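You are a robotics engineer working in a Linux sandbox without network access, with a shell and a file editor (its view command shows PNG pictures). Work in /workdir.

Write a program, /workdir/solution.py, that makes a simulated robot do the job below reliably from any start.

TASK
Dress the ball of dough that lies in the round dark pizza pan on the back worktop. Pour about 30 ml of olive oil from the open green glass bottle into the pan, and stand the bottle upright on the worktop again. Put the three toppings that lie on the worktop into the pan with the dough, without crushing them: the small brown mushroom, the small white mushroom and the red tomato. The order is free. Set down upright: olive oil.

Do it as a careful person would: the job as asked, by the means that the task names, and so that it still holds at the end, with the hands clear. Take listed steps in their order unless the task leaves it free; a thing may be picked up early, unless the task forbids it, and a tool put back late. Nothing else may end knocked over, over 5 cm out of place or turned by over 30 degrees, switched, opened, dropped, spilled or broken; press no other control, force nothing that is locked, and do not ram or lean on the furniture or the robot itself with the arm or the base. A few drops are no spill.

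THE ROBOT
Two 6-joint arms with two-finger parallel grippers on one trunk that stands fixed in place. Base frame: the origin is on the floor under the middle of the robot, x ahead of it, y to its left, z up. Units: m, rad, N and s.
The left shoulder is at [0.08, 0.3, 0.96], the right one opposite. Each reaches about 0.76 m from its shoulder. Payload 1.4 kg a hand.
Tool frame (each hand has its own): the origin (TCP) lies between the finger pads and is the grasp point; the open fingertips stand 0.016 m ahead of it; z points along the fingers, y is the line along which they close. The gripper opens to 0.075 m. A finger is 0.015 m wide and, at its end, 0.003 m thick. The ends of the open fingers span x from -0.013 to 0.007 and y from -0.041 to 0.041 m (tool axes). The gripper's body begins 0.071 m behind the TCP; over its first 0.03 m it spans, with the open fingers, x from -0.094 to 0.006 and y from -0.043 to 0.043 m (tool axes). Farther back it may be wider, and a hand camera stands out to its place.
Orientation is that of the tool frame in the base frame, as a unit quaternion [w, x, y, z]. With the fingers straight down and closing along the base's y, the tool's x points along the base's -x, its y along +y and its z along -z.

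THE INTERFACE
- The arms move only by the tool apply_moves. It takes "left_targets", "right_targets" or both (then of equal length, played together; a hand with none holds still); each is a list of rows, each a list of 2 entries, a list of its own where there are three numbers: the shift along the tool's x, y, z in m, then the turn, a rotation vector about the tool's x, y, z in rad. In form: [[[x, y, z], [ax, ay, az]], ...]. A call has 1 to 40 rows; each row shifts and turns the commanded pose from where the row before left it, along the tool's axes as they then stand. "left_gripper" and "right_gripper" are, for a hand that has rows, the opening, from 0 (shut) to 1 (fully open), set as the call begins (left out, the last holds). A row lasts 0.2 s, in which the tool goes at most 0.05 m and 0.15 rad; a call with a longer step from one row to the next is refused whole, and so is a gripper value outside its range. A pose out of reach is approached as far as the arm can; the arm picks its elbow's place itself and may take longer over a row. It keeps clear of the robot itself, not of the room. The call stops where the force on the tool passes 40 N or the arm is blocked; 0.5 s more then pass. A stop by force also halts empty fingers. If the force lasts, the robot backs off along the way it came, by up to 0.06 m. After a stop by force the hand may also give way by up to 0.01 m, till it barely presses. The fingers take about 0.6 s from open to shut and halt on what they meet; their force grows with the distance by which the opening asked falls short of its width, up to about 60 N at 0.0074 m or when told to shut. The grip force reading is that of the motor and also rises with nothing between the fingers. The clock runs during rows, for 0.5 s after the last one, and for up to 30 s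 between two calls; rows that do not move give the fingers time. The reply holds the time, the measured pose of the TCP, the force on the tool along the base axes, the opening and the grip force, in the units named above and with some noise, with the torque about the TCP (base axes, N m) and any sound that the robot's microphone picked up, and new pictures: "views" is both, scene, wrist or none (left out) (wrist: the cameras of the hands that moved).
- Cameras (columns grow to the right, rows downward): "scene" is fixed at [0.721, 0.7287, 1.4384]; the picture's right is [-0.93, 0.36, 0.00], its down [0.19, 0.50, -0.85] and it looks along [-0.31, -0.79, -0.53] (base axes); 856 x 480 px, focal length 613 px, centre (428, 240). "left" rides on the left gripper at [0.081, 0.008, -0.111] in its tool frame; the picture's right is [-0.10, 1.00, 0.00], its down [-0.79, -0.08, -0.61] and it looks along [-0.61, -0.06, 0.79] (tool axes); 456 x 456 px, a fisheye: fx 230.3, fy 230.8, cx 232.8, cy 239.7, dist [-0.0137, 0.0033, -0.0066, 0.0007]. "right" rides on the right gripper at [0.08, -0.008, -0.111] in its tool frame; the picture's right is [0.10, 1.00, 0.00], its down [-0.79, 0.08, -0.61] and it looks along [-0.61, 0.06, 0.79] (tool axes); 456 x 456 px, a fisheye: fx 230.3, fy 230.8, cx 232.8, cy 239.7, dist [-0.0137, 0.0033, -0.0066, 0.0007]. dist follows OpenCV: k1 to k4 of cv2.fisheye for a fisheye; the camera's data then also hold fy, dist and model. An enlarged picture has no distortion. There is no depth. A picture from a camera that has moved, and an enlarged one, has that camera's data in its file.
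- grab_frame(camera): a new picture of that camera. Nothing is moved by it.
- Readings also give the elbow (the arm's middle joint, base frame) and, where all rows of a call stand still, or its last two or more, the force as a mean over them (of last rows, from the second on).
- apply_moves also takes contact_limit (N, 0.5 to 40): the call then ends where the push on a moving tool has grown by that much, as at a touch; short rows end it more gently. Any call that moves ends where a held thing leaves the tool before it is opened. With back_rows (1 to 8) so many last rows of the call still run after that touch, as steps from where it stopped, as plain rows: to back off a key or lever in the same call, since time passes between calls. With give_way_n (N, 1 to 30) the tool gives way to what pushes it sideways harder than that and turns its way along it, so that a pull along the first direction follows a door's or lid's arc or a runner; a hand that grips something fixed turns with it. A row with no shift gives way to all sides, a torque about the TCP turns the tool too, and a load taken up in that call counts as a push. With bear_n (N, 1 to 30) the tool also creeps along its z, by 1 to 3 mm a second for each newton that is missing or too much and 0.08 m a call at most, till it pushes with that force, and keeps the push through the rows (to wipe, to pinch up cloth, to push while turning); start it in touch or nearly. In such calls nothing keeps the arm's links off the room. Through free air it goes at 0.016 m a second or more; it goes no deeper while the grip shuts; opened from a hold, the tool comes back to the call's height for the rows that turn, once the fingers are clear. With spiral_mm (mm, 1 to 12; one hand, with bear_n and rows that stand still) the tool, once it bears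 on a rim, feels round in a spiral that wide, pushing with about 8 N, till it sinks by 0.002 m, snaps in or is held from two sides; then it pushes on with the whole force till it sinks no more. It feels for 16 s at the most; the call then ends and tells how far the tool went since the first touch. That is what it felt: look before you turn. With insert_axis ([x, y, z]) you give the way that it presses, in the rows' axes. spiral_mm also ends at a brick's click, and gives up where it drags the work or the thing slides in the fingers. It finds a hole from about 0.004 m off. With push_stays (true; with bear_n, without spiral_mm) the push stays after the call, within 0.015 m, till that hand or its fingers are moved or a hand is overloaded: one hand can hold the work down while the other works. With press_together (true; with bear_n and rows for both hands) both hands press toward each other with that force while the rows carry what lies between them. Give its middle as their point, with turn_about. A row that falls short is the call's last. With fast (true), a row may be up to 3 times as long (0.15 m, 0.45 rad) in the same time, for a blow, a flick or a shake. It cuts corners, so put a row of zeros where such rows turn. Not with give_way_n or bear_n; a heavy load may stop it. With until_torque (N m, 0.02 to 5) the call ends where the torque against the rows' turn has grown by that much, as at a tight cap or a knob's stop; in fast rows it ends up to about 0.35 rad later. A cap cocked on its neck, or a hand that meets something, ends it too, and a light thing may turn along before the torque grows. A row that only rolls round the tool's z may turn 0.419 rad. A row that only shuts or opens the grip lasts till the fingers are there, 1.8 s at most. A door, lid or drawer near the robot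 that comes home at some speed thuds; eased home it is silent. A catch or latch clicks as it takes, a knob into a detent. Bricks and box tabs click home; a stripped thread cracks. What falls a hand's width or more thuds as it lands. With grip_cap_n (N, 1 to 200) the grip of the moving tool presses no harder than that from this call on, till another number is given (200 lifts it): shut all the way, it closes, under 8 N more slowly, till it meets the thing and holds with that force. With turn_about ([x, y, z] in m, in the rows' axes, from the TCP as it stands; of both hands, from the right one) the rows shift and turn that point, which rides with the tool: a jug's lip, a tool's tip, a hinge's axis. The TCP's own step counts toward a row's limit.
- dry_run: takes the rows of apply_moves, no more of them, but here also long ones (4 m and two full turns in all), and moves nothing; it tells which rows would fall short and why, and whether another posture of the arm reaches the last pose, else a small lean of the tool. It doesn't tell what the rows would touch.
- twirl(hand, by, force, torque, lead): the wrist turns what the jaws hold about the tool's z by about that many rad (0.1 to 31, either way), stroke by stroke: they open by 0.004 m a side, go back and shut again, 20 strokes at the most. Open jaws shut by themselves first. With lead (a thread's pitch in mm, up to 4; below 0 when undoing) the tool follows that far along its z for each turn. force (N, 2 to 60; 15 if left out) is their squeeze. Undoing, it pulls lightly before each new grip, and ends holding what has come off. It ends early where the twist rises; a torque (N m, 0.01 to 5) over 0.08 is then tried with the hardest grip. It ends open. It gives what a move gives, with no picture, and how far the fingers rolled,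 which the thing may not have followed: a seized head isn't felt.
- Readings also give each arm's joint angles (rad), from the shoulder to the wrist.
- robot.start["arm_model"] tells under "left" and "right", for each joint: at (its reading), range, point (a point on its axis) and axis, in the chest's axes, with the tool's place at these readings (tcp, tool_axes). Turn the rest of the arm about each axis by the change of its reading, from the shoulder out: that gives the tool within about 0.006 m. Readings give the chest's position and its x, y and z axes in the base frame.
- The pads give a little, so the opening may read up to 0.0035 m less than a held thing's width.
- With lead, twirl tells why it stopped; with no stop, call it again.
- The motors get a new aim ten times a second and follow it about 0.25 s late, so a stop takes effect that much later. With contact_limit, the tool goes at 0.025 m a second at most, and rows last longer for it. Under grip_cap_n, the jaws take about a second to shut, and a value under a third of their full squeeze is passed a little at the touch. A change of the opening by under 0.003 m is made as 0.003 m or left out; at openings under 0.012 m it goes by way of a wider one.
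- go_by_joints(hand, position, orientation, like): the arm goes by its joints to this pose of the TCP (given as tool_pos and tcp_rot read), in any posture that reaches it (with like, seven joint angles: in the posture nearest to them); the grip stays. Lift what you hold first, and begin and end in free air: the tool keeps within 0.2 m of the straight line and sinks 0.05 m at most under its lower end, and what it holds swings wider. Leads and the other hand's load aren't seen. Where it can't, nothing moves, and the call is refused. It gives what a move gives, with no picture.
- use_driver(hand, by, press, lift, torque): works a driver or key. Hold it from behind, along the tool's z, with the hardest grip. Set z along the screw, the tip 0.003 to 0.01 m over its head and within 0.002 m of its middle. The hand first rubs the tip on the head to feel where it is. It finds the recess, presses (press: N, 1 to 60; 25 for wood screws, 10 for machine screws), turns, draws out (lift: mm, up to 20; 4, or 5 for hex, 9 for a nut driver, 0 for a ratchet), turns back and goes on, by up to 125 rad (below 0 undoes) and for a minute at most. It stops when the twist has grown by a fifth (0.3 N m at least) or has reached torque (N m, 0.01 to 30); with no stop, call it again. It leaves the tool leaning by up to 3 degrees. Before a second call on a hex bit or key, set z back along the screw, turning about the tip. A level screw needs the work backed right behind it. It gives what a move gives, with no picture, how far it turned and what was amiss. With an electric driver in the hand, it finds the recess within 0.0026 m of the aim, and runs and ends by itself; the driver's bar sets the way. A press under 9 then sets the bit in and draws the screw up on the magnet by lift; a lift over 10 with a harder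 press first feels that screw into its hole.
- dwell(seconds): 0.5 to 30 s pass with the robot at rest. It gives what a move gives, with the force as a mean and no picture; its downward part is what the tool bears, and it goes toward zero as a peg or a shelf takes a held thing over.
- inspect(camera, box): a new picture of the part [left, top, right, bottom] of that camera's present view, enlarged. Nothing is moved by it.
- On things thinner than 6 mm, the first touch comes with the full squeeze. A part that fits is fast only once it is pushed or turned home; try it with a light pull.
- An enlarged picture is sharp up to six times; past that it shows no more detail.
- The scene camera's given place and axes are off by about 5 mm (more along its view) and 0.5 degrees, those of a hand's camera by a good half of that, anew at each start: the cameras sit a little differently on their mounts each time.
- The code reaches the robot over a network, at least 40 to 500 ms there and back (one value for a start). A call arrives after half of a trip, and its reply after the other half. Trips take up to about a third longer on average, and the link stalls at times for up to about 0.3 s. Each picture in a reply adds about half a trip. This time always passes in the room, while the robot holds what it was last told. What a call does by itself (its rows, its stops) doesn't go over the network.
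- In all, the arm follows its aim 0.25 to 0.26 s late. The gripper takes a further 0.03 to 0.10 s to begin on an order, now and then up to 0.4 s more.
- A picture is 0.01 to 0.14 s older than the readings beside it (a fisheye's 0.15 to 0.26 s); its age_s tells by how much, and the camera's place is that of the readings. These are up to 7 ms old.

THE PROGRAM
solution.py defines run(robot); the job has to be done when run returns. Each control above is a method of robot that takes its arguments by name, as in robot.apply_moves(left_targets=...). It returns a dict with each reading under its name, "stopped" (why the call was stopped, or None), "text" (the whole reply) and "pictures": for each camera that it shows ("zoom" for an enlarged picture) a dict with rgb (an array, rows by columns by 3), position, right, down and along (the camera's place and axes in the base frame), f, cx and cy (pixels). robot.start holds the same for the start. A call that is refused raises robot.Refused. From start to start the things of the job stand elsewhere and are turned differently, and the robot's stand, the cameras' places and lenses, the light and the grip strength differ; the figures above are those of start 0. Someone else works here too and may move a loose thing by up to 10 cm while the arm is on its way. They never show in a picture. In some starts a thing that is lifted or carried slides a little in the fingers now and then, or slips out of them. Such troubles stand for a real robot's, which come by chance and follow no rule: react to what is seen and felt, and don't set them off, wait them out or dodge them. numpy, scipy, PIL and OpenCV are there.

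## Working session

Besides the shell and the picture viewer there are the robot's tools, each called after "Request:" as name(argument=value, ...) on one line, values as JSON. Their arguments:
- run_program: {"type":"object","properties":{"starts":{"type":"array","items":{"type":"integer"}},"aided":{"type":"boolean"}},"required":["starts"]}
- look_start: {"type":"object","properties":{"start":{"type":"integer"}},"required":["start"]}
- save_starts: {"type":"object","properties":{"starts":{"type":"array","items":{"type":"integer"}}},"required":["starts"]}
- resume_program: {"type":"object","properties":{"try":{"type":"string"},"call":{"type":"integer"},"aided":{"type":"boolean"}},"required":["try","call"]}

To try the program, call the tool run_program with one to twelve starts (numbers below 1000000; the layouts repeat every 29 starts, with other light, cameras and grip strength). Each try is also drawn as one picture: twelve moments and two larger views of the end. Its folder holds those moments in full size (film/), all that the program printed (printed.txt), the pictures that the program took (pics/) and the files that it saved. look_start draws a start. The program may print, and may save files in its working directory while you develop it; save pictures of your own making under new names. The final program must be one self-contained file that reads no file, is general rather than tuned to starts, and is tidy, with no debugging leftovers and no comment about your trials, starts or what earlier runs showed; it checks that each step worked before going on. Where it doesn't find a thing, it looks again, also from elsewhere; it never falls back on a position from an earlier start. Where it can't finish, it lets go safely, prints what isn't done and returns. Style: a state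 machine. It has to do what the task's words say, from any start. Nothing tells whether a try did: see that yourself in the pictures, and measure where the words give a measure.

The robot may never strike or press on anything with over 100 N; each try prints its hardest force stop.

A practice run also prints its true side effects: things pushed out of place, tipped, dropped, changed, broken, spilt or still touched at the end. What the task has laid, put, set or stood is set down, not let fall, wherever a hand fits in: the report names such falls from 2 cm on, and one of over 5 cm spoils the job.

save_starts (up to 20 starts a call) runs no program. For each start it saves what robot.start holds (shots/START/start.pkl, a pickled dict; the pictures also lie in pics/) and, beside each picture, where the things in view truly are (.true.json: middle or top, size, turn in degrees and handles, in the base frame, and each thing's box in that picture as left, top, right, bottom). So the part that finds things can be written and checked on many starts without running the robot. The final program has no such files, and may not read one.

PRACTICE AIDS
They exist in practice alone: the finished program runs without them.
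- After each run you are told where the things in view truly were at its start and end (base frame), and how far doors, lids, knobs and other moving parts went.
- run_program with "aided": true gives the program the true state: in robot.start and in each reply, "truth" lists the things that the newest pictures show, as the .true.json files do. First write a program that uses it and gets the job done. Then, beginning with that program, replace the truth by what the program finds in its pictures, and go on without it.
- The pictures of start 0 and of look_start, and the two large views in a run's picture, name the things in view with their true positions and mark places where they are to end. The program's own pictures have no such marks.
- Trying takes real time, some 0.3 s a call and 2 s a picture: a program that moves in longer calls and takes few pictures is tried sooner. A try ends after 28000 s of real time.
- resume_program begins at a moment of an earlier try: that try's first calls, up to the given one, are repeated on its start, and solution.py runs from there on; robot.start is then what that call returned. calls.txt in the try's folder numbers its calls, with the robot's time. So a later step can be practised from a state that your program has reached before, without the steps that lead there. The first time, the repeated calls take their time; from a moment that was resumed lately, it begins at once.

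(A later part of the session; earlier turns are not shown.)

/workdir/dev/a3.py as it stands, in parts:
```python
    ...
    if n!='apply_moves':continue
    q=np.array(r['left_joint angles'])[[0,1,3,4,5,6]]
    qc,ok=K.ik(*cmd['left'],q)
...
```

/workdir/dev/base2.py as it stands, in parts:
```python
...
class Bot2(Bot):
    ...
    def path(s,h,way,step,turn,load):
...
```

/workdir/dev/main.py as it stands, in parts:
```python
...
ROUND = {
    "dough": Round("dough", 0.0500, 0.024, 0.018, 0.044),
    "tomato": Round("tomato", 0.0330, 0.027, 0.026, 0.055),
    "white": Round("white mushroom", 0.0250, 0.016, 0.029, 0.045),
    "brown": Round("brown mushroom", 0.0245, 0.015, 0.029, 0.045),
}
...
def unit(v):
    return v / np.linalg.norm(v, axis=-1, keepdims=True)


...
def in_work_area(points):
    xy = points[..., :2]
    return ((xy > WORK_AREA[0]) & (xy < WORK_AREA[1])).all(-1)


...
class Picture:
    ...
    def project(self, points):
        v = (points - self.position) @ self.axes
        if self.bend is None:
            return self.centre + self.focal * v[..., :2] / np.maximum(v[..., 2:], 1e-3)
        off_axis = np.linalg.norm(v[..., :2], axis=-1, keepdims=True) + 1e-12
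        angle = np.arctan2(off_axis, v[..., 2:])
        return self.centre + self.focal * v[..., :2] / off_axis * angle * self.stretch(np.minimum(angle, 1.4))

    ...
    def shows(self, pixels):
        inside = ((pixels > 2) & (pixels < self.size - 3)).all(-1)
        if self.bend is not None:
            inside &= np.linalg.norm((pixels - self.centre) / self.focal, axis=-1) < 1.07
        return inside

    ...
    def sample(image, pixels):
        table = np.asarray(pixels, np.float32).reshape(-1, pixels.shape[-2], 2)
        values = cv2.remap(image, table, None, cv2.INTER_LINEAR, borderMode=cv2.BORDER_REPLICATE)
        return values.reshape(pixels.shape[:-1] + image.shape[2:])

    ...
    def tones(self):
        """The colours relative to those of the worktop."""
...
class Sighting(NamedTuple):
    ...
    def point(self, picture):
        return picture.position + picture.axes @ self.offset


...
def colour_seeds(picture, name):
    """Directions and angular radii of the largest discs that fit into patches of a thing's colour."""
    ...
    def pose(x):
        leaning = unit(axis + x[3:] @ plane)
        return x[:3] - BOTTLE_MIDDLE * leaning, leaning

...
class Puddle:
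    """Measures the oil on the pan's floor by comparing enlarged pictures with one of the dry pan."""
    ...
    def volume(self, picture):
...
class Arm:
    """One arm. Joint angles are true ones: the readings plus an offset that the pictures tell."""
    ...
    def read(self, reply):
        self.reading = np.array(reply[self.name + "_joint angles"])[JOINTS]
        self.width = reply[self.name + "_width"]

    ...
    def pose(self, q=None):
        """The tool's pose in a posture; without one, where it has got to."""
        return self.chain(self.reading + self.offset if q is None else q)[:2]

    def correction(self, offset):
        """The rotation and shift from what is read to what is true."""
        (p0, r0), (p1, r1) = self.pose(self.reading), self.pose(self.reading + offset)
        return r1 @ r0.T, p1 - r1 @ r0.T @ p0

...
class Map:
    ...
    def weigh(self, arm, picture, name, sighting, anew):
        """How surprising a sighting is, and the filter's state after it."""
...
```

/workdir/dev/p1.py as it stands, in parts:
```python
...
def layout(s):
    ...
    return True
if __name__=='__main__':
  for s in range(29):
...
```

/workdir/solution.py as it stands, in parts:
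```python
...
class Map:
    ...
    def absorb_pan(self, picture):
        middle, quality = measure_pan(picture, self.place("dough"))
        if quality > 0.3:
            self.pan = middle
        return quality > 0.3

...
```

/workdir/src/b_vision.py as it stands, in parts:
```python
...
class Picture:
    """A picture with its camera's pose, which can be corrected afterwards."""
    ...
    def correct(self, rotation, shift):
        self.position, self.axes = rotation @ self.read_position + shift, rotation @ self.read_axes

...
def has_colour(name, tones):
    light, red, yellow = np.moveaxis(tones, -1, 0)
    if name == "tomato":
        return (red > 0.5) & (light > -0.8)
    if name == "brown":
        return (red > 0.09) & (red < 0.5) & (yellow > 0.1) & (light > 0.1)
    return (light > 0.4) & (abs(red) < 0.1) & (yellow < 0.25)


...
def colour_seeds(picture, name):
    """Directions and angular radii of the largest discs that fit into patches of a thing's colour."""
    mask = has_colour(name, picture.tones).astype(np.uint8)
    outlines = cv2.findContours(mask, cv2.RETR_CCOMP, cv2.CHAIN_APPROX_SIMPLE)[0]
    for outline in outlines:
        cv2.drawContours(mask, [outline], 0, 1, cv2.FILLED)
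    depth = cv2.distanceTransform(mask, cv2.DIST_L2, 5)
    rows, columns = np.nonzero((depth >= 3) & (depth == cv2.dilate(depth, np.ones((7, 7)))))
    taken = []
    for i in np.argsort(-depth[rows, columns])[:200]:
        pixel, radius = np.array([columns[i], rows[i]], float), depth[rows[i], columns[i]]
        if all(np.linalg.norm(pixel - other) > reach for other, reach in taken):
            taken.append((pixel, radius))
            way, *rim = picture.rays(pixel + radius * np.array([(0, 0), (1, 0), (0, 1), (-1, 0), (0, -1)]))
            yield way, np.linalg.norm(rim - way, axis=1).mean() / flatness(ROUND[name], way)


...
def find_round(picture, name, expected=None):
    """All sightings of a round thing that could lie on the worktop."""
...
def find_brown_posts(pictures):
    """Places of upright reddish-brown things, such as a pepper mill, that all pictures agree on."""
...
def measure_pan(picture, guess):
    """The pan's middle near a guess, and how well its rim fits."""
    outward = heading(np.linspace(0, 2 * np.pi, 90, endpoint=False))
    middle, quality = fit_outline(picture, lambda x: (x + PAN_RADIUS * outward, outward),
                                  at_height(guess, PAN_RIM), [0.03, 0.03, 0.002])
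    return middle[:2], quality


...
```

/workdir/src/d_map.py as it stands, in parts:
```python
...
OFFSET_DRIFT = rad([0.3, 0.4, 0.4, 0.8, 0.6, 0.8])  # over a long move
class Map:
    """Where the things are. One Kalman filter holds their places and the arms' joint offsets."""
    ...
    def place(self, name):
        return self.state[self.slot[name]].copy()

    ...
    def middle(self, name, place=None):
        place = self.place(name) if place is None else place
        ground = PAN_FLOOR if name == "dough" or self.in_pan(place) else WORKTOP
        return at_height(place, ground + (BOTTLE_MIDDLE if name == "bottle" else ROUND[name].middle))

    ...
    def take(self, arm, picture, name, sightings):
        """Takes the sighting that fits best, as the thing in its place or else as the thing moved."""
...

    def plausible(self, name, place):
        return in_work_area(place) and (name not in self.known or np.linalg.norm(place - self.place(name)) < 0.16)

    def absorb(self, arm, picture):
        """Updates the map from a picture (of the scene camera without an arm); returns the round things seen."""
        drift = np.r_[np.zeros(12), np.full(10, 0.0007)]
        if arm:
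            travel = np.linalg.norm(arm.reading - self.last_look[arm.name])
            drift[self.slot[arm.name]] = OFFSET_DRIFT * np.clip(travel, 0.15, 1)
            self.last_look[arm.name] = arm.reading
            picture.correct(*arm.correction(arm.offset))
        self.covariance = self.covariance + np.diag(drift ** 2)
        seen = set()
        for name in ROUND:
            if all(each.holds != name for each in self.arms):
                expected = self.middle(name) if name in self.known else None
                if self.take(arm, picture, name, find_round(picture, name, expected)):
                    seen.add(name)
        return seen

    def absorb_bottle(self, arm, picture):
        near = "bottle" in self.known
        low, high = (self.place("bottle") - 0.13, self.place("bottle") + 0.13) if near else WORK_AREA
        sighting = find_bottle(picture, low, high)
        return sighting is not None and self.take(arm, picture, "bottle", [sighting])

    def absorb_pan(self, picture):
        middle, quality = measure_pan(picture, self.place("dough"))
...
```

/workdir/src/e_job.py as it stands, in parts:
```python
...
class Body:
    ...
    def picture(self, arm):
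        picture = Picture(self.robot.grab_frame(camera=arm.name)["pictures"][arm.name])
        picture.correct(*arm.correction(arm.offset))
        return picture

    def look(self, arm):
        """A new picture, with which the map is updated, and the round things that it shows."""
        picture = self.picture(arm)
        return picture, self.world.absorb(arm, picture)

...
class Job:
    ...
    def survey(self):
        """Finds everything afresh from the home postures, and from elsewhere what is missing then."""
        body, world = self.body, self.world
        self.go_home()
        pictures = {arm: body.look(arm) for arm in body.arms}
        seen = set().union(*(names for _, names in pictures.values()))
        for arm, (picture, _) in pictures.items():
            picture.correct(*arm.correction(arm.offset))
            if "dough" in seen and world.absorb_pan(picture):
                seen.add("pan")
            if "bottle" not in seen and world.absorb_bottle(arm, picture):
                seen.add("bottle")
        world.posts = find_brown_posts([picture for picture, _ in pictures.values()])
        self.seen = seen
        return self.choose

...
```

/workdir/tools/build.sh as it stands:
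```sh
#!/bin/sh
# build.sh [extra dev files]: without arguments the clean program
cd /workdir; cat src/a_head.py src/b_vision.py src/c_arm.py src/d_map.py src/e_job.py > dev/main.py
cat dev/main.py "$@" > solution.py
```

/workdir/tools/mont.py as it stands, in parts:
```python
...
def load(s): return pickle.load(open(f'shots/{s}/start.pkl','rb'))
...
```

View /workdir/view/a.png

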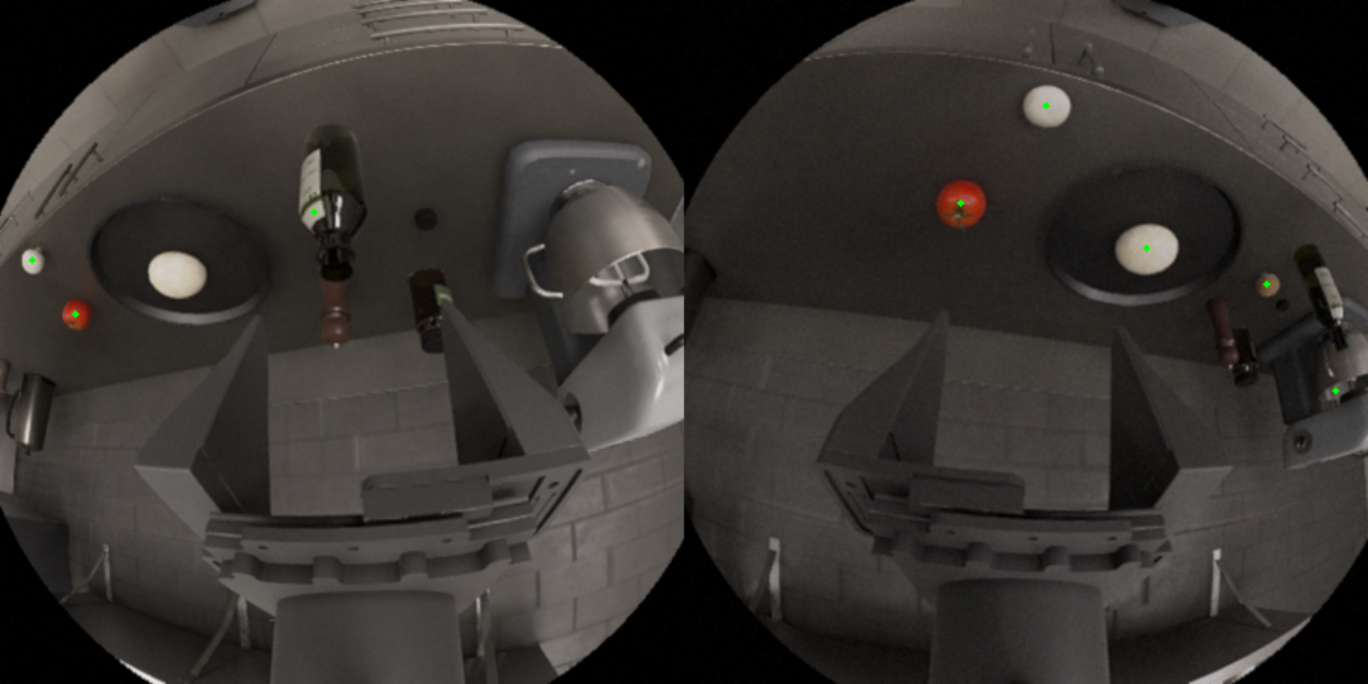

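```bash
cd /workdir; python - <<'E'
p='src/d_map.py';s=open(p).read()
a=s.index("    def plausible(self");b=s.index("    def absorb_bottle")
s=s[:a]+'''    def plausible(self, name, place):
        others = self.known - {name} - {arm.holds for arm in self.arms}
        return (in_work_area(place) and all(np.linalg.norm(place - self.place(other)) > 0.03 for other in others)
                and (name not in self.known or np.linalg.norm(place - self.place(name)) < 0.16))

    def absorb(self, pictures):
        """Updates the map from pictures by arm (None: the scene camera) and returns the round things seen."""
        drift, found = np.r_[np.zeros(12), np.full(10, 0.0007)], []
        for arm, picture in pictures.items():
            if arm:
                travel = np.linalg.norm(arm.reading - self.last_look[arm.name])
                drift[self.slot[arm.name]] = OFFSET_DRIFT * np.clip(travel, 0.15, 1)
                self.last_look[arm.name] = arm.reading
            for name in ROUND:
                if all(each.holds != name for each in self.arms):
                    sightings = find_round(picture, name, self.middle(name) if name in self.known else None)
                    if sightings:
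                        found.append((arm, picture, name, sightings))
        self.covariance = self.covariance + np.diag(drift ** 2)
        found.sort(key=lambda each: min(sighting.along for sighting in each[3]))
        seen = {each[2] for each in found if self.take(*each)}
        for arm, picture in pictures.items():
            if arm:
                picture.correct(*arm.correction(arm.offset))
        return seen

'''+s[b:]
open(p,'w').write(s)
p='src/b_vision.py';s=open(p).read()
s=s.replace("(abs(red) < 0.1) & (yellow < 0.25)","(abs(red) < 0.12) & (yellow < (0.4 if name == \"dough\" else 0.25))")
open(p,'w').write(s)
p='src/e_job.py';s=open(p).read()
s=s.replace("self.world.absorb(arm, picture)","self.world.absorb({arm: picture})")
open(p,'w').write(s)
E
tools/build.sh dev/hook.py; cat > dev/t14.py <<'E'
import sys;sys.path.insert(0,'dev')
from main import *
import main,pickle,time
from p1 import layout
for s in range(40):
    st=pickle.load(open(f'shots/{s}/start.pkl','rb'));T=layout(s%29)
    arms=Arm('left',st),Arm('right',st);w=Map(arms);p=Picture(st['pictures']['scene'])
    seen=w.absorb({None:p});b=w.absorb_bottle(None,p);pan=measure_pan(p,w.place('dough')) if 'dough' in seen else (np.zeros(2),0)
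    print(s,p.position.round(2),' '.join(f"{n[:2]}{np.round((w.place(n)-T[n])*1e3).astype(int)}" for n in (*ROUND,'bottle') if n in w.known),'pan',np.round((pan[0]-T['pan'])*1e3),round(float(pan[1]),2))
E
python dev/t14.py
```

```text
0 [0.72 0.73 1.44] do[ 0 23] pan [ 1. 18.] 0.56
1 [ 0.57 -0.79  1.48] do[  2 -20] to[ -1 -13] bo[4 8] pan [  1. -20.] 0.55
2 [ 0.69 -0.53  1.72] to[-4  3] bo[-6  4] pan [-670.    0.] 0.0
3 [0.87 0.8  1.52] do[ -2 -25] bo[  0 -15] pan [ -2. -24.] 0.41
4 [0.78 0.83 1.52] do[9 9] pan [10. 11.] 0.53
5 [ 0.34 -0.68  1.55] br[  1 -11] bo[3 0] pan [-620.   50.] 0.0
6 [ 0.65 -0.64  1.63] do[9 3] to[6 9] bo[11 11] pan [11.  5.] 0.57
7 [0.45 0.82 1.59] do[15  5] to[18 -5] bo[14 -2] pan [14.  6.] 0.58
8 [0.89 0.61 1.52] do[-3  2] bo[-1 -1] pan [-0. -3.] 0.54
9 [ 0.23 -0.55  1.72] do[-1 -4] to[3 1] wh[4 0] br[0 1] bo[ 0 -2] pan [4. 0.] 0.48
10 [0.26 0.61 1.63] to[-3 -8] wh[-4 -6] bo[ 0 -5] pan [-520.    0.] 0.0
11 [ 0.19 -0.5   1.74] do[4 2] wh[8 3] br[5 7] bo[ 8 12] pan [ 8. 13.] 0.48
12 [0.6  1.12 1.78] do[1 9] wh[2 1] br[1 6] pan [ 1. 13.] 0.55
13 [0.1  0.98 1.71] wh[6 5] br[1 5] bo[1 5] pan [-620.  -50.] 0.0
14 [0.67 0.7  1.54] do[-2  8] to[-5  8] bo[-3 -6] pan [-2.  4.] 0.45
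15 [-0.07  1.12  2.21] br[ 1 12] bo[ 3 10] pan [-520.  -50.] 0.0
16 [0.35 0.99 1.72] do[3 9] bo[2 5] pan [-11.  27.] 0.38
17 [ 0.64 -0.66  1.57] br[-4 -3] bo[ -1 -10] pan [-570.   50.] 0.0
18 [0.32 0.89 1.79] do[21  8] wh[27  3] bo[18  3] pan [20. 10.] 0.47
19 [0.32 0.63 1.57] to[ 4 -7] pan [-570.    0.] 0.0
20 [0.69 0.67 1.73] do[4 5] wh[ 1 -4] bo[5 2] pan [8. 1.] 0.54
21 [0.71 0.66 1.54] do[-3  9] bo[-2 10] pan [2. 8.] 0.54
22 [ 0.12 -0.55  1.63] wh[-5 -3] br[-1 -2] bo[ 1 -6] pan [-520.    0.] 0.0
23 [-0.35 -0.85  2.17] bo[10 33] pan [-520.    0.] 0.0
24 [ 0.03 -0.6   1.97] do[ 2 -6] wh[ 5 -3] br[ 6 -4] bo[10  0] pan [6. 2.] 0.43
25 [ 0.46 -0.62  1.67] do[-2  4] br[ 0 21] bo[ 5 19] pan [-2.  3.] 0.57
26 [ 0.39 -1.19  2.15] to[-10  -2] wh[184 216] bo[-9 10] pan [-520.   50.] 0.0
27 [ 0.36 -0.6   1.69] do[  2 -12] to[ 3 -7] bo[ 6 -5] pan [ 7. -7.] 0.5
28 [0.42 0.77 1.71] do[2 1] wh[ 1 -6] br[ 1 -5] bo[ 4 -4] pan [ 6. -2.] 0.54
29 [0.76 0.58 1.8 ] do[ 7 -1] wh[ 3 -9] bo[ 6 -1] pan [12. -2.] 0.39
30 [ 0.31 -0.98  1.81] wh[-4 -5] bo[-3 -1] pan [-570.    0.] 0.0
31 [0.88 0.67 1.43] do[14  5] bo[10 -2] pan [14.  4.] 0.5
32 [0.15 0.78 2.04] do[3 3] wh[4 0] br[ 5 -1] bo[9 0] pan [ 4. -2.] 0.56
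33 [0.3  0.75 1.69] do[-8 15] to[-7 12] wh[-6 12] br[-4  8] bo[-3  5] pan [-8. 12.] 0.5
34 [ 0.64 -0.87  1.88] do[7 5] bo[ 7 11] pan [9. 7.] 0.55
35 [ 0.56 -0.76  1.51] do[-9  0] bo[-11  13] pan [-8.  3.] 0.48
36 [0.44 0.67 1.74] do[-1 11] wh[-1  6] br[-2  6] bo[0 6] pan [-2. 11.] 0.56
37 [ 0.72 -0.74  1.42] do[-12 -12] bo[-11   1] pan [-10.  -5.] 0.56
38 [ 0.64 -0.75  1.53] do[ 2 -4] to[2 1] bo[-1 20] pan [ 1. -4.] 0.54
39 [ 0.43 -0.64  1.56] do[  5 -12] bo[ 9 -6] pan [  3. -11.] 0.45
```

```bash
cd /workdir; cat > dev/t13.py <<'E'
import sys;sys.path.insert(0,'dev')
from main import *
import pickle
from p1 import layout
ims=[]
for s in (0,2,5,10):
    st=pickle.load(open(f'shots/{s}/start.pkl','rb'));T=layout(s%29)
    arms=Arm('left',st),Arm('right',st);w=Map(arms);p=Picture(st['pictures']['scene']);im=p.rgb.astype(np.uint8)[...,::-1].copy()
    for n in ROUND:
        tr=np.r_[T[n],.847];px=p.project(tr).astype(int)
        if p.shows(px): print(s,n,'tones',p.tones[px[1],px[0]].round(2),[ (round(a*p.focal[0],1)) for wy,a in colour_seeds(p,n) if wy@unit(tr-p.position)>.999],round(ROUND[n].radius/np.linalg.norm(tr-p.position)*p.focal[0],1))
        for g in find_round(p,n):
            pt=g.point(p)
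            if unit(pt-p.position)@unit(tr-p.position)>.998: print('   ',n,((pt-tr)*1e3).round(),round(g.quality,2),round(g.along,3),w.weigh(None,p,n,g,True)[0].round(1))
    ims.append(im)
cv2.imwrite('view/a.png',np.vstack([np.hstack(ims[:2]),np.hstack(ims[2:])]))
E
python dev/t13.py
```

```text
0 dough tones [ 1.22 -0.01  0.03] [np.float64(33.2)] 32.6
    dough [ 0. 24. -2.] 0.79 0.085 0.0
0 tomato tones [-0.08  0.44  0.38] [np.float64(13.2)] 16.4
    tomato [ -26. -209. -141.] 0.65 0.189 1.6
0 white tones [ 1.06 -0.   -0.  ] [np.float64(23.9)] 13.0
0 brown tones [0.34 0.21 0.25] [np.float64(11.5)] 19.1
2 dough tones [ 1.03 -0.    0.05] [] 23.4
2 tomato tones [-0.09  0.33  0.32] [np.float64(14.2)] 17.5
    tomato [-4.  3. -4.] 1.0 0.043 0.0
2 white tones [0.57 0.01 0.04] [] 12.9
2 brown tones [-0.15  0.23  0.38] [np.float64(4.7)] 9.8
5 dough tones [ 1.43 -0.03  0.01] [np.float64(23.4)] 26.5
5 tomato tones [0.3  0.79 0.58] [np.float64(12.5), np.float64(5.2), np.float64(4.1)] 19.2
5 white tones [-0.07 -0.03 -0.04] [np.float64(9.1)] 16.4
5 brown tones [0.85 0.18 0.25] [np.float64(11.9)] 11.1
    brown [-10. -66.  47.] 0.79 0.143 0.3
10 dough tones [ 1.39 -0.01  0.03] [] 26.5
10 tomato tones [0.2  1.19 0.63] [np.float64(11.7)] 14.8
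    tomato [-18.  28.  34.] 0.9 0.084 0.3
10 white tones [ 1.37 -0.01 -0.02] [np.float64(12.9)] 11.6
    white [-5.  2.  9.] 0.85 0.117 0.0
10 brown tones [0.84 0.2  0.26] [np.float64(8.8)] 15.2
    brown [  60. -184. -394.] 0.65 0.228 2.6
```

View /workdir/view/a.png

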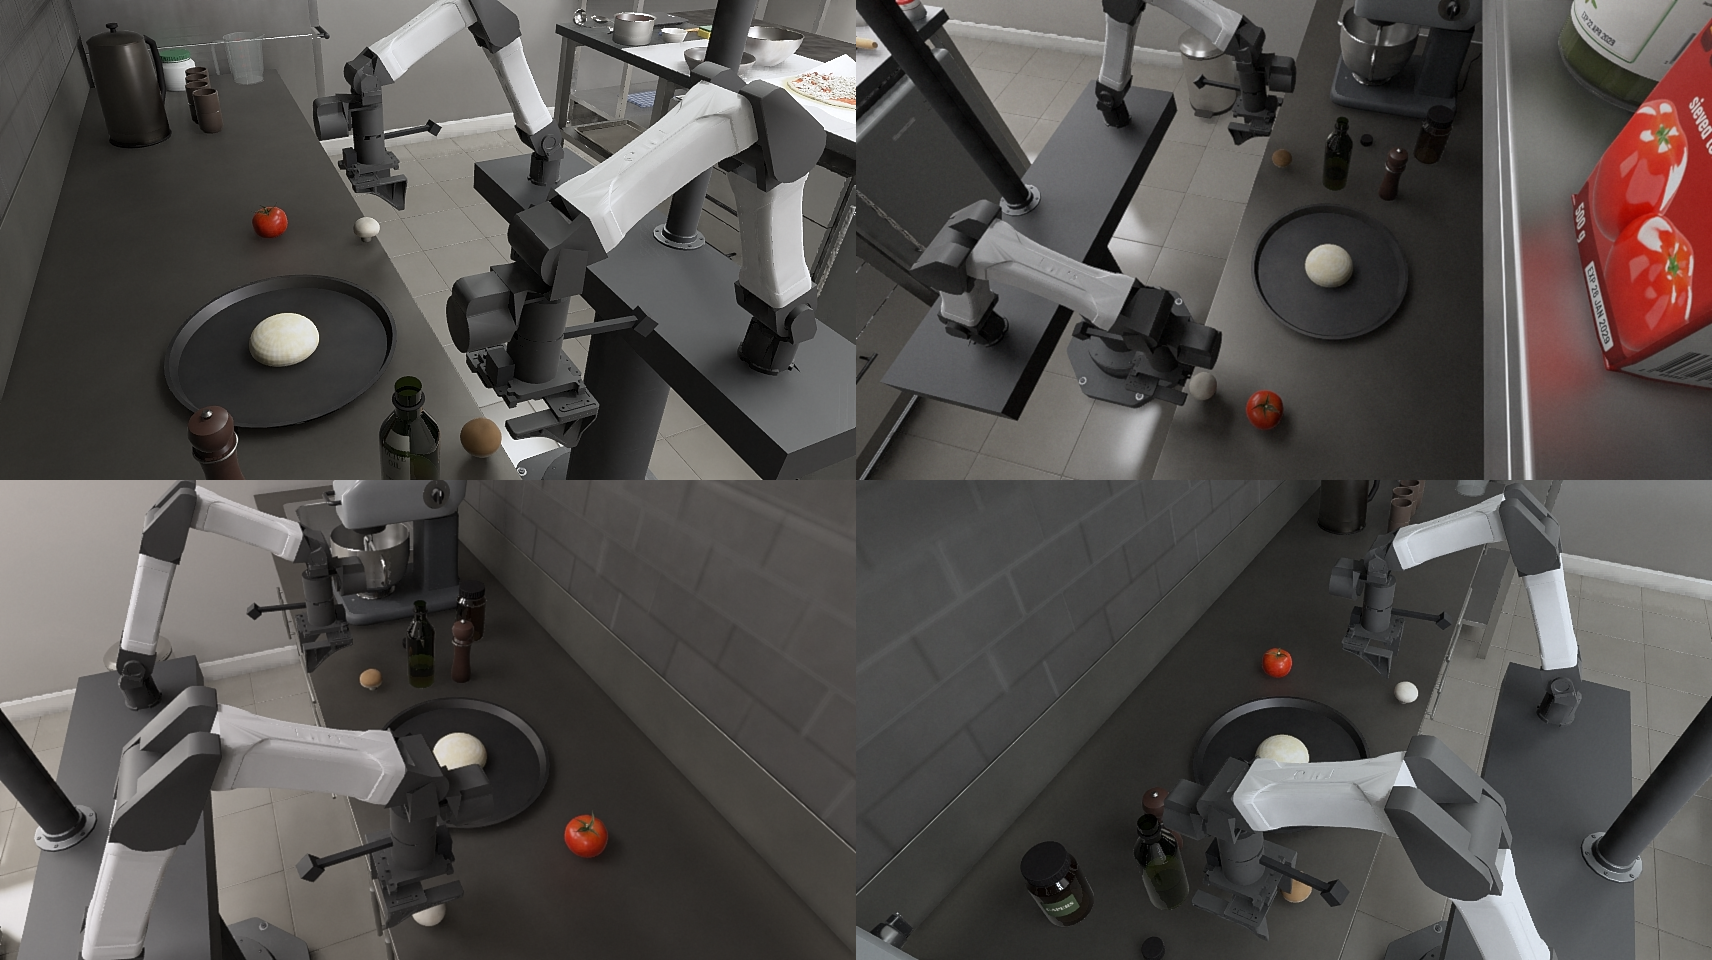

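```bash
cd /workdir; python - <<'E'
p='src/b_vision.py';s=open(p).read()
s=s.replace('''    outlines = cv2.findContours(mask, cv2.RETR_CCOMP, cv2.CHAIN_APPROX_SIMPLE)[0]
    for outline in outlines:
        cv2.drawContours(mask, [outline], 0, 1, cv2.FILLED)
''','''    for outline in cv2.findContours(mask, cv2.RETR_LIST, cv2.CHAIN_APPROX_SIMPLE)[0]:
        if cv2.contourArea(outline) < 1500:
            cv2.drawContours(mask, [outline], 0, 1, cv2.FILLED)
''')
open(p,'w').write(s)
p='src/e_job.py';s=open(p).read()
a=s.index("        pictures = {arm: body.look(arm)");b=s.index("        self.seen = seen")
s=s[:a]+'''        pictures = {arm: body.picture(arm) for arm in (*body.arms, None)}
        seen = world.absorb(pictures)
        for arm, picture in pictures.items():
            if "dough" in seen and world.absorb_pan(picture):
                seen.add("pan")
            if world.absorb_bottle(arm, picture):
                seen.add("bottle")
        world.posts = find_brown_posts([pictures[arm] for arm in body.arms])
'''+s[b:]
s=s.replace('''        picture = Picture(self.robot.grab_frame(camera=arm.name)["pictures"][arm.name])
        picture.correct(*arm.correction(arm.offset))
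        return picture
''','''        """A picture from an arm's camera, or without an arm from the scene camera."""
        camera = arm.name if arm else "scene"
        picture = Picture(self.robot.grab_frame(camera=camera)["pictures"][camera])
        if arm:
            picture.correct(*arm.correction(arm.offset))
        return picture
''')
open(p,'w').write(s)
E
tools/build.sh dev/hook.py; python -c "import ast;ast.parse(open('solution.py').read())"
```

```text
(no output)
```

Request:
run_program(starts=[4,10,16,26], aided=true)

```text
start 4: the program ran to its end; ended at 315 s after 197 calls; force stops 0; side effects: none; picture: runs/012_start4/film.png
truly, at the start (base frame, m): olive oil bottle middle [0.494, 0.416, 0.919], turned 118.0 degrees; pizza pan middle [0.57, 0.05, 0.831], turned -90.0 degrees; back counter worktop top [0.648, -0.255, 0.82], turned -90.0 degrees; mushroom middle [0.423, 0.292, 0.842], turned -155.0 degrees; mushroom middle [0.489, -0.274, 0.842], turned -33.0 degrees; tomato middle [0.598, -0.274, 0.846], turned 73.0 degrees; mixer bowl middle [0.58, 0.667, 0.936], turned -90.0 degrees; stand mixer beater middle [0.58, 0.685, 0.951], turned to 0.0 degrees (shut 0.0, open 180.0); lid middle [0.6, 0.45, 0.828], turned -90.0 degrees; top left back counter drawer middle [0.588, 0.534, 0.709], slid to 0.0 (shut 0.0, open 0.455); dough ball middle [0.57, 0.05, 0.844]; stand mixer middle [0.65, 0.685, 0.932], turned -90.0 degrees; second left back counter drawer middle [0.588, 0.534, 0.581], slid to 0.0 (shut 0.0, open 0.455); middle back counter cupboard door middle [0.397, -0.353, 0.47], turned to 0.0 degrees (shut 0.0, open 94.0); stand mixer head middle [0.661, 0.685, 1.106], turned to -0.0 degrees (shut 0.0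, open 50.0); pepper mill middle [0.673, 0.291, 0.871], turned -90.0 degrees
truly, at the end (base frame, m): olive oil bottle middle [0.494, 0.415, 0.919], turned 120.0 degrees; pizza pan middle [0.57, 0.05, 0.831], turned -90.0 degrees; back counter worktop top [0.648, -0.255, 0.82], turned -90.0 degrees; mushroom middle [0.615, 0.154, 0.846], turned 168.0 degrees; mushroom middle [0.632, -0.029, 0.846], turned -11.0 degrees; tomato middle [0.511, 0.13, 0.85], turned 129.0 degrees; pepper mill head middle [0.673, 0.291, 0.943], turned to 0.0 degrees (shut 0.0, open 360.0)
truly, parts that move: stand mixer beater turns from 0 (shut) to 180 (open) degrees: 0 at the start, 0 to 0 on the way, 0 at the end; top left back counter drawer slides from 0 (shut) to 455 (open) mm: 0 at the start, 0 to 0 on the way, 0 at the end; second left back counter drawer slides from 0 (shut) to 455 (open) mm: 0 at the start, 0 to 0 on the way, 0 at the end; middle back counter cupboard door turns from 0 (shut) to 94 (open) degrees: 0 at the start, 0 to 0 on the way, 0 at the end; stand mixer head turns from 0 (shut) to 50 (open) degrees: -0 at the start, -0 to -0 on the way, -0 at the end; pepper mill head turns from 0 (shut) to 360 (open) degrees: 0 at the start, 0 to 0 on the way, 0 at the end; stand mixer speed dial turns from 0 (shut) to 120 (open) degrees: 0 at the start, 0 to 0 on the way, 0 at the end
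Done, with about 30 ml of oil.

start 10: the program ran to its end; ended at 257 s after 160 calls; force stops 0; side effects: none; picture: runs/012_start10/film.png
truly, at the start (base frame, m): olive oil bottle middle [0.578, 0.312, 0.919], turned 9.0 degrees; pizza pan middle [0.52, 0.0, 0.831], turned -90.0 degrees; back counter worktop top [0.598, -0.305, 0.82], turned -90.0 degrees; mushroom middle [0.395, 0.236, 0.842], turned -155.0 degrees; mushroom middle [0.349, -0.26, 0.842], turned -26.0 degrees; tomato middle [0.637, -0.242, 0.846], turned 5.0 degrees; lid middle [0.55, 0.4, 0.828], turned -90.0 degrees; pepper mill middle [0.623, 0.241, 0.871], turned -90.0 degrees; pepper mill head middle [0.623, 0.241, 0.943], turned to 0.0 degrees (shut 0.0, open 360.0); caper jar middle [0.707, 0.39, 0.886], turned -140.0 degrees; dough ball middle [0.52, 0.0, 0.844]; lid middle [0.707, 0.39, 0.949], turned -140.0 degrees; mixer bowl middle [0.53, 0.617, 0.936], turned -90.0 degrees; stand mixer middle [0.6, 0.635, 0.932], turned -90.0 degrees; stand mixer speed dial middle [0.685, 0.562, 1.108], turned to 0.0 degrees (shut 0.0, open 120.0)
truly, at the end (base frame, m): olive oil bottle middle [0.581, 0.313, 0.919], turned 9.0 degrees; pizza pan middle [0.52, 0.0, 0.831], turned -90.0 degrees; back counter worktop top [0.598, -0.305, 0.82], turned -90.0 degrees; mushroom middle [0.462, 0.088, 0.846], turned -173.0 degrees; mushroom middle [0.481, -0.104, 0.846], turned -8.0 degrees; tomato middle [0.424, -0.028, 0.85], turned 37.0 degrees; pepper mill head middle [0.623, 0.241, 0.943], turned to 0.0 degrees (shut 0.0, open 360.0); lid middle [0.55, 0.4, 0.828], turned -90.0 degrees; pepper mill middle [0.623, 0.241, 0.871], turned -90.0 degrees
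truly, parts that move: pepper mill head turns from 0 (shut) to 360 (open) degrees: 0 at the start, 0 to 0 on the way, 0 at the end; stand mixer speed dial turns from 0 (shut) to 120 (open) degrees: 0 at the start, 0 to 0 on the way, 0 at the end; top left back counter drawer slides from 0 (shut) to 455 (open) mm: 0 at the start, 0 to 0 on the way, 0 at the end; stand mixer beater turns from 0 (shut) to 180 (open) degrees: 0 at the start, 0 to 0 on the way, 0 at the end; stand mixer head turns from 0 (shut) to 50 (open) degrees: -0 at the start, -0 to -0 on the way, -0 at the end; middle back counter cupboard door turns from 0 (shut) to 94 (open) degrees: 0 at the start, 0 to 0 on the way, 0 at the end; second left back counter drawer slides from 0 (shut) to 455 (open) mm: 0 at the start, 0 to 0 on the way, 0 at the end
Done, with about 31 ml of oil.

start 16: the program ran to its end; ended at 255 s after 205 calls; force stops 0; side effects: mushroom was let fall 3 cm into its place; picture: runs/012_start16/film.png
truly, at the start (base frame, m): olive oil bottle middle [0.498, 0.332, 0.919], turned -142.0 degrees; pizza pan middle [0.57, 0.05, 0.831], turned -90.0 degrees; back counter worktop top [0.648, -0.255, 0.82], turned -90.0 degrees; mushroom middle [0.407, 0.3, 0.842], turned 139.0 degrees; mushroom middle [0.4, -0.186, 0.842], turned -14.0 degrees; tomato middle [0.554, -0.295, 0.846], turned -168.0 degrees; lid middle [0.6, 0.45, 0.828], turned -90.0 degrees; dough ball middle [0.57, 0.05, 0.844]; pepper mill middle [0.673, 0.291, 0.871], turned -90.0 degrees; pepper mill head middle [0.673, 0.291, 0.943], turned to 0.0 degrees (shut 0.0, open 360.0); top left back counter drawer middle [0.588, 0.534, 0.709], slid to 0.0 (shut 0.0, open 0.455);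 middle back counter cupboard door middle [0.397, -0.353, 0.47], turned to 0.0 degrees (shut 0.0, open 94.0)
truly, at the end (base frame, m): olive oil bottle middle [0.496, 0.327, 0.919], turned -135.0 degrees; pizza pan middle [0.57, 0.05, 0.831], turned -90.0 degrees; back counter worktop top [0.648, -0.255, 0.82], turned -90.0 degrees; mushroom middle [0.558, 0.16, 0.846], turned 130.0 degrees; mushroom middle [0.651, -0.023, 0.846], turned -7.0 degrees; tomato middle [0.518, -0.014, 0.85], turned -115.0 degrees; pepper mill head middle [0.673, 0.291, 0.943], turned to 0.0 degrees (shut 0.0, open 360.0)
truly, parts that move: pepper mill head turns from 0 (shut) to 360 (open) degrees: 0 at the start, 0 to 0 on the way, 0 at the end; top left back counter drawer slides from 0 (shut) to 455 (open) mm: 0 at the start, 0 to 0 on the way, 0 at the end; middle back counter cupboard door turns from 0 (shut) to 94 (open) degrees: 0 at the start, 0 to 0 on the way, 0 at the end; stand mixer beater turns from 0 (shut) to 180 (open) degrees: 0 at the start, 0 to 0 on the way, 0 at the end; stand mixer speed dial turns from 0 (shut) to 120 (open) degrees: 0 at the start, 0 to 0 on the way, 0 at the end; stand mixer head turns from 0 (shut) to 50 (open) degrees: -0 at the start, -0 to -0 on the way, -0 at the end; left back counter cupboard door turns from 0 (shut) to 94 (open) degrees: 0 at the start, 0 to 0 on the way, 0 at the end; second left back counter drawer slides from 0 (shut) to 455 (open) mm: 0 at the start, 0 to 0 on the way, 0 at the end
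Done, with about 31 ml of oil.

start 26: the program ran to its end; ended at 290 s after 216 calls; force stops 0; side effects: none; picture: runs/012_start26/film.png
truly, at the start (base frame, m): olive oil bottle middle [0.399, 0.255, 0.919], turned -55.0 degrees; pizza pan middle [0.52, -0.05, 0.831], turned -90.0 degrees; back counter worktop top [0.598, -0.355, 0.82], turned -90.0 degrees; mushroom middle [0.495, 0.222, 0.842], turned -37.0 degrees; mushroom middle [0.335, -0.269, 0.842], turned 34.0 degrees; tomato middle [0.505, -0.342, 0.846], turned 1.0 degrees; lid middle [0.55, 0.35, 0.828], turned -90.0 degrees; pepper mill middle [0.623, 0.191, 0.871], turned -90.0 degrees; pepper mill head middle [0.623, 0.191, 0.943], turned to 0.0 degrees (shut 0.0, open 360.0); caper jar middle [0.707, 0.34, 0.886], turned -140.0 degrees; lid middle [0.707, 0.34, 0.949], turned -140.0 degrees; mixer bowl middle [0.53, 0.567, 0.936], turned -90.0 degrees; dough ball middle [0.52, -0.05, 0.844]; stand mixer middle [0.6, 0.585, 0.932], turned -90.0 degrees; stand mixer speed dial middle [0.685, 0.512, 1.108], turned to 0.0 degrees (shut 0.0, open 120.0); stand mixer head middle [0.611, 0.585, 1.106], turned to -0.0 degrees (shut 0.0, open 50.0)
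truly, at the end (base frame, m): olive oil bottle middle [0.391, 0.229, 0.919], turned -70.0 degrees; pizza pan middle [0.52, -0.05, 0.831], turned -90.0 degrees; back counter worktop top [0.598, -0.355, 0.82], turned -90.0 degrees; mushroom middle [0.496, 0.056, 0.846], turned 6.0 degrees; mushroom middle [0.608, -0.078, 0.846], turned 48.0 degrees; tomato middle [0.435, -0.073, 0.85], turned 39.0 degrees; pepper mill head middle [0.623, 0.191, 0.943], turned to 0.0 degrees (shut 0.0, open 360.0); lid middle [0.55, 0.35, 0.828], turned -90.0 degrees; stand mixer beater middle [0.53, 0.585, 0.951], turned to 0.0 degrees (shut 0.0, open 180.0); dough ball middle [0.52, -0.05, 0.844]; pepper mill middle [0.623, 0.191, 0.871], turned -90.0 degrees; mixer bowl middle [0.53, 0.567, 0.936], turned -90.0 degrees; stand mixer head middle [0.611, 0.585, 1.106], turned to -0.0 degrees (shut 0.0, open 50.0)
truly, parts that move: pepper mill head turns from 0 (shut) to 360 (open) degrees: 0 at the start, 0 to 0 on the way, 0 at the end; stand mixer speed dial turns from 0 (shut) to 120 (open) degrees: 0 at the start, 0 to 0 on the way, 0 at the end; stand mixer head turns from 0 (shut) to 50 (open) degrees: -0 at the start, -0 to -0 on the way, -0 at the end; stand mixer beater turns from 0 (shut) to 180 (open) degrees: 0 at the start, 0 to 0 on the way, 0 at the end; top left back counter drawer slides from 0 (shut) to 455 (open) mm: 0 at the start, 0 to 0 on the way, 0 at the end; second left back counter drawer slides from 0 (shut) to 455 (open) mm: 0 at the start, 0 to 0 on the way, 0 at the end; middle back counter cupboard door turns from 0 (shut) to 94 (open) degrees: 0 at the start, 0 to 0 on the way, 0 at the end; left back counter cupboard door turns from 0 (shut) to 94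 (open) degrees: 0 at the start, 0 to 0 on the way, 0 at the end
take_bottle: stopped in row 5 (left hand): the held thing left the tool; the commanded pose is now the measured one
Done, with about 30 ml of oil.
```

View /workdir/runs/012_start4/film.png

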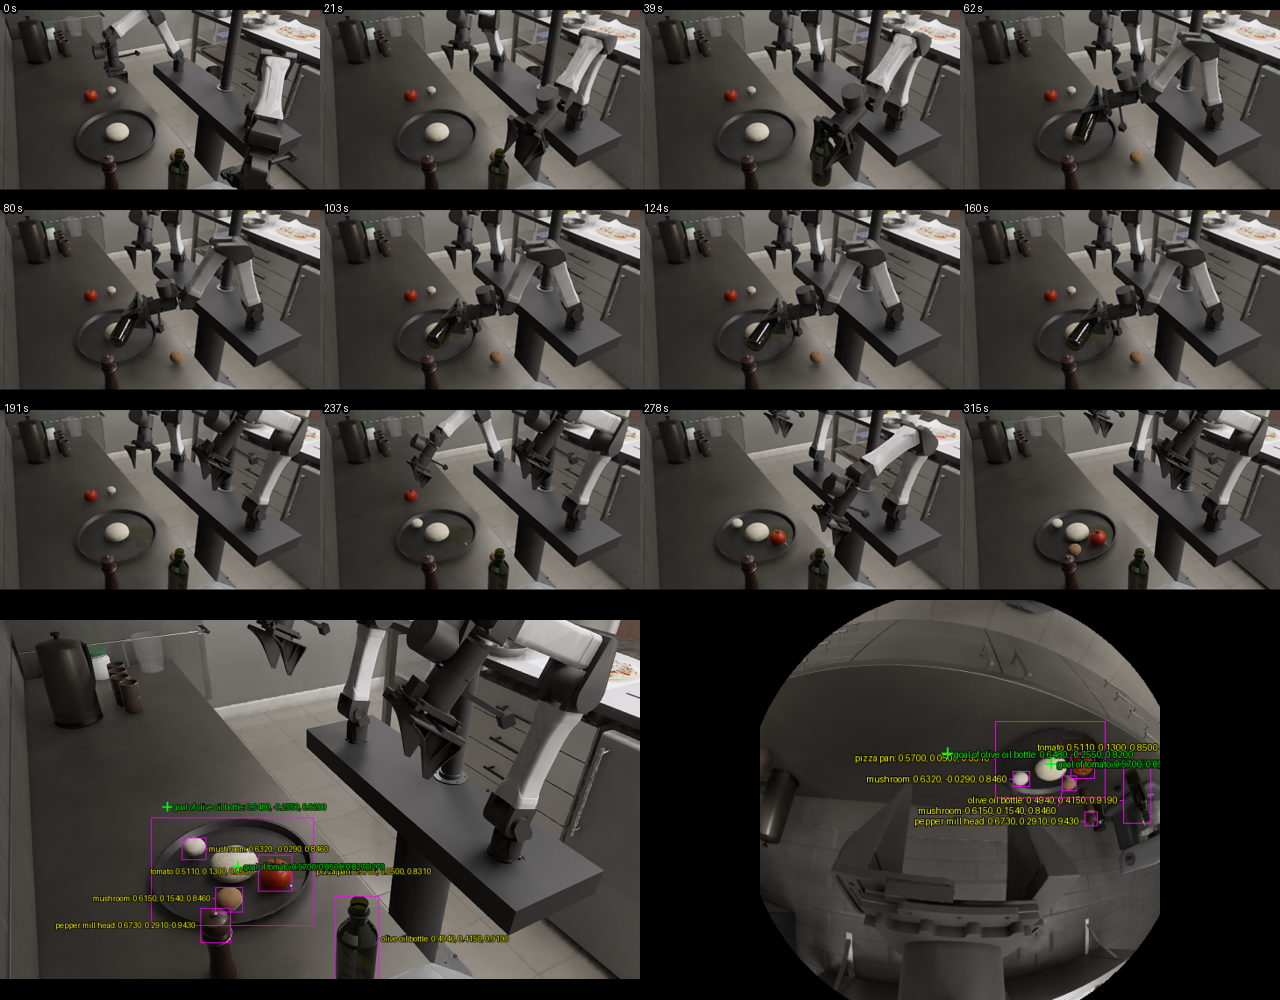

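```bash
cd /workdir; ls runs/012_start4 runs/012_start4/film; du -sh runs/012*; df -h /workdir | tail -1; head -30 runs/012_start4/calls.txt
```

```text
runs/012_start4:
calls.txt
film
film.png
log.pkl
pics
printed.txt
solution.py

runs/012_start4/film:
00_0s.png
01_21s.png
02_39s.png
03_62s.png
04_80s.png
05_103s.png
06_124s.png
07_160s.png
08_191s.png
09_237s.png
10_278s.png
11_315s.png
63M	runs/012_start10
86M	runs/012_start16
87M	runs/012_start26
80M	runs/012_start4
/dev/vda        252G  2.3G   79G   3% /
1 6.3 s apply_moves
2 10.8 s apply_moves
3 11.1 s grab_frame
4 11.6 s grab_frame
5 12.1 s grab_frame
6 17.0 s apply_moves
7 20.7 s apply_moves
8 21.0 s grab_frame
9 23.5 s apply_moves
10 24.8 s apply_moves
11 25.1 s grab_frame
12 27.6 s apply_moves
13 28.0 s grab_frame
14 30.4 s apply_moves
15 33.1 s apply_moves
16 35.9 s apply_moves
17 36.2 s grab_frame
18 36.9 s grab_frame
19 38.7 s apply_moves
20 39.0 s grab_frame
21 44.8 s apply_moves
22 45.1 s grab_frame
23 51.2 s apply_moves
24 52.5 s apply_moves
25 52.8 s inspect
26 54.4 s apply_moves
27 54.7 s inspect
28 56.4 s apply_moves
29 56.7 s inspect
30 58.3 s apply_moves
```

```bash
cd /workdir; cat > dev/pud.py <<'E'
import sys;sys.path.insert(0,'dev')
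from main import *
import pickle
np.set_printoptions(precision=3,suppress=True,linewidth=200)
def zooms(run):
    L=pickle.load(open(f'runs/{run}/log.pkl','rb'));arms=Arm('left',L[0][2]),Arm('right',L[0][2]);out=[];t=0
    for i,(n,kw,r,note) in enumerate(L[1:],1):
        if 'left_joint angles' in r:
            for a in arms:a.read(r)
        t=r.get('time_s',t)
        if n=='inspect' and kw['camera']=='right':
            p=Picture(r['pictures']['zoom']);p.correct(*arms[1].correction(note['x'][6:12]))
            rot=arms[0].pose(arms[0].reading+note['x'][:6])[1]
            out.append(dict(i=i,t=t,pic=p,note=note,tilt=np.degrees(np.arccos((rot@note['axis'])[2])),j6=np.degrees(arms[0].reading[5]),aim6=np.degrees(note['arms']['left'][0][5])))
    return L,out
if __name__=='__main__':
  rows=[]
  for run in sys.argv[1:]:
    L,Z=zooms(run);k=[z['note']['state'] for z in Z].index('dose');n=Z[k]['note']
    P=Puddle(n['pan'],n['spot'],Z[k-3]['pic']);print(run,Z[0]['pic'].size,Z[0]['pic'].focal);ims=[];s=''
    for j,z in enumerate(Z[k-3:]):
        v=P.volume(z['pic']);s+=f"{z['t']:.0f}s {z['tilt']:.1f} {v:.1f} | "
        im=(255*(z['pic'].sample(z['pic'].rgb,z['pic'].project(P.points))/255)**.7).astype(np.uint8)[...,::-1].copy()
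        cv2.drawContours(im,cv2.findContours(P.wet.astype(np.uint8),cv2.RETR_EXTERNAL,cv2.CHAIN_APPROX_SIMPLE)[0],-1,(0,0,255),1);cv2.putText(im,f'{v:.1f}',(3,14),0,.5,(0,255,255));ims.append(im)
    print(s);rows.append(np.hstack([ims[int(j)] for j in np.linspace(2,len(ims)-1,8).round()]))
  cv2.imwrite('view/a.png',np.vstack(rows))
E
python dev/pud.py 012_start4 012_start10 012_start16 012_start26; python - <<'E'
import pickle
L=pickle.load(open('/workdir/runs/012_start4/log.pkl','rb'))
for l in L[::-1]:
    if 'truth' in l[2]:
        print([t for t in l[2]['truth'] if t['name'] in('pizza pan','olive oil bottle')]);break
print(L[60][2]['text'])
E
```

```text
012_start4 [456 456] [507.1 507.1]
94s 88.4 0.0 | 95s 89.6 0.0 | 97s 91.0 1.7 | 97s 91.0 3.7 | 100s 91.0 8.5 | 102s 91.0 13.5 | 104s 91.0 16.6 | 106s 91.0 19.0 | 109s 91.0 21.4 | 111s 91.0 23.3 | 113s 91.0 24.5 | 124s 85.1 26.2 | 128s 91.3 26.1 | 130s 91.3 26.0 | 132s 91.3 26.0 | 134s 91.5 26.1 | 136s 91.7 26.3 | 138s 91.8 26.3 | 140s 91.9 26.6 | 143s 92.1 27.1 | 145s 92.1 27.6 | 147s 92.3 28.2 | 149s 92.4 28.9 | 160s 86.6 30.2 | 
012_start10 [456 456] [501.6 501.6]
89s 87.6 0.0 | 91s 88.8 0.0 | 93s 90.1 5.3 | 93s 90.1 7.1 | 95s 90.4 15.2 | 97s 90.4 21.4 | 108s 84.4 31.1 | 
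012_start16 [456 456] [507.7 507.7]
66s 86.5 0.0 | 68s 88.2 0.0 | 69s 89.0 0.2 | 69s 89.0 0.4 | 70s 89.4 4.5 | 72s 89.4 8.8 | 73s 89.5 10.7 | 75s 89.5 13.7 | 76s 89.5 15.6 | 78s 89.5 16.9 | 79s 89.5 18.2 | 80s 89.5 19.4 | 82s 89.4 20.6 | 83s 89.4 21.5 | 85s 89.4 22.5 | 86s 89.4 23.2 | 88s 89.4 23.6 | 97s 84.0 26.1 | 100s 89.4 26.3 | 102s 89.4 26.6 | 103s 89.4 26.6 | 105s 89.8 26.8 | 106s 89.8 26.9 | 107s 90.2 27.4 | 109s 90.2 28.0 | 110s 90.2 28.9 | 120s 84.8 30.6 | 
012_start26 [456 456] [545.9 545.9]
99s 87.1 0.0 | 101s 88.4 0.0 | 102s 89.8 0.8 | 102s 89.8 1.8 | 104s 89.7 7.3 | 105s 89.8 9.1 | 107s 89.7 13.0 | 108s 89.7 16.8 | 110s 89.8 18.7 | 111s 89.7 20.0 | 113s 89.7 21.1 | 114s 89.7 22.2 | 116s 89.7 23.5 | 126s 84.0 26.2 | 129s 89.4 26.2 | 131s 89.4 26.4 | 132s 89.4 26.4 | 134s 89.7 26.5 | 135s 89.7 26.5 | 137s 90.1 26.5 | 139s 90.1 26.7 | 140s 90.1 27.4 | 142s 90.1 27.7 | 143s 90.6 28.4 | 145s 90.6 28.9 | 155s 85.1 30.5 | 
[{'name': 'olive oil bottle', 'centre': [0.494, 0.415, 0.919], 'size': [0.062, 0.062, 0.198], 'yaw': 120.0, 'tilt': 0, 'foot_top_z': [0.82, 1.018]}, {'name': 'pizza pan', 'centre': [0.57, 0.05, 0.831], 'size': [0.334, 0.326, 0.022], 'yaw': -90.0, 'tilt': 0, 'foot_top_z': [0.82, 0.842]}]
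time_s: 87.6
left_tool_pos: [0.5521, 0.1352, 0.9382]
left_tcp_rot: [0.524, 0.644, 0.455, 0.322]
left_wrist_force: [-0.6, -0.5, -1.6]
left_mean force: [-0.24, -0.29, -1.18]
left_torque: [-0.11, 0.11, 0.01]
left_width: 0.0594
left_gripper_force: 53.3
left_joint angles: [0.41, 0.435, 0.0, 2.292, -0.909, 1.576, -1.504]
left_elbow: [0.18, 0.2481, 1.199]
right_tool_pos: [0.4079, -0.0075, 1.0864]
right_tcp_rot: [0.28, -0.434, 0.849, 0.111]
right_wrist_force: [1.9, 2.4, 0.9]
right_mean force: [2.03, 1.76, 1.6]
right_torque: [-0.04, 0.06, -0.05]
right_width: 0.075
right_gripper_force: 0.1
right_joint angles: [0.688, 0.405, 0.0, 0.974, 1.157, 1.478, -0.229]
right_elbow: [0.1562, -0.2208, 1.2029]
left joints allow a turn about the tool's z of: [0.524, -3.491]
chest position: [0.0001, 0.0, 0.96]
chest axes: [[1.0, 0.0, -0.0001], [0.0, 1.0, 0.0], [0.0001, 0.0, 1.0]]
```

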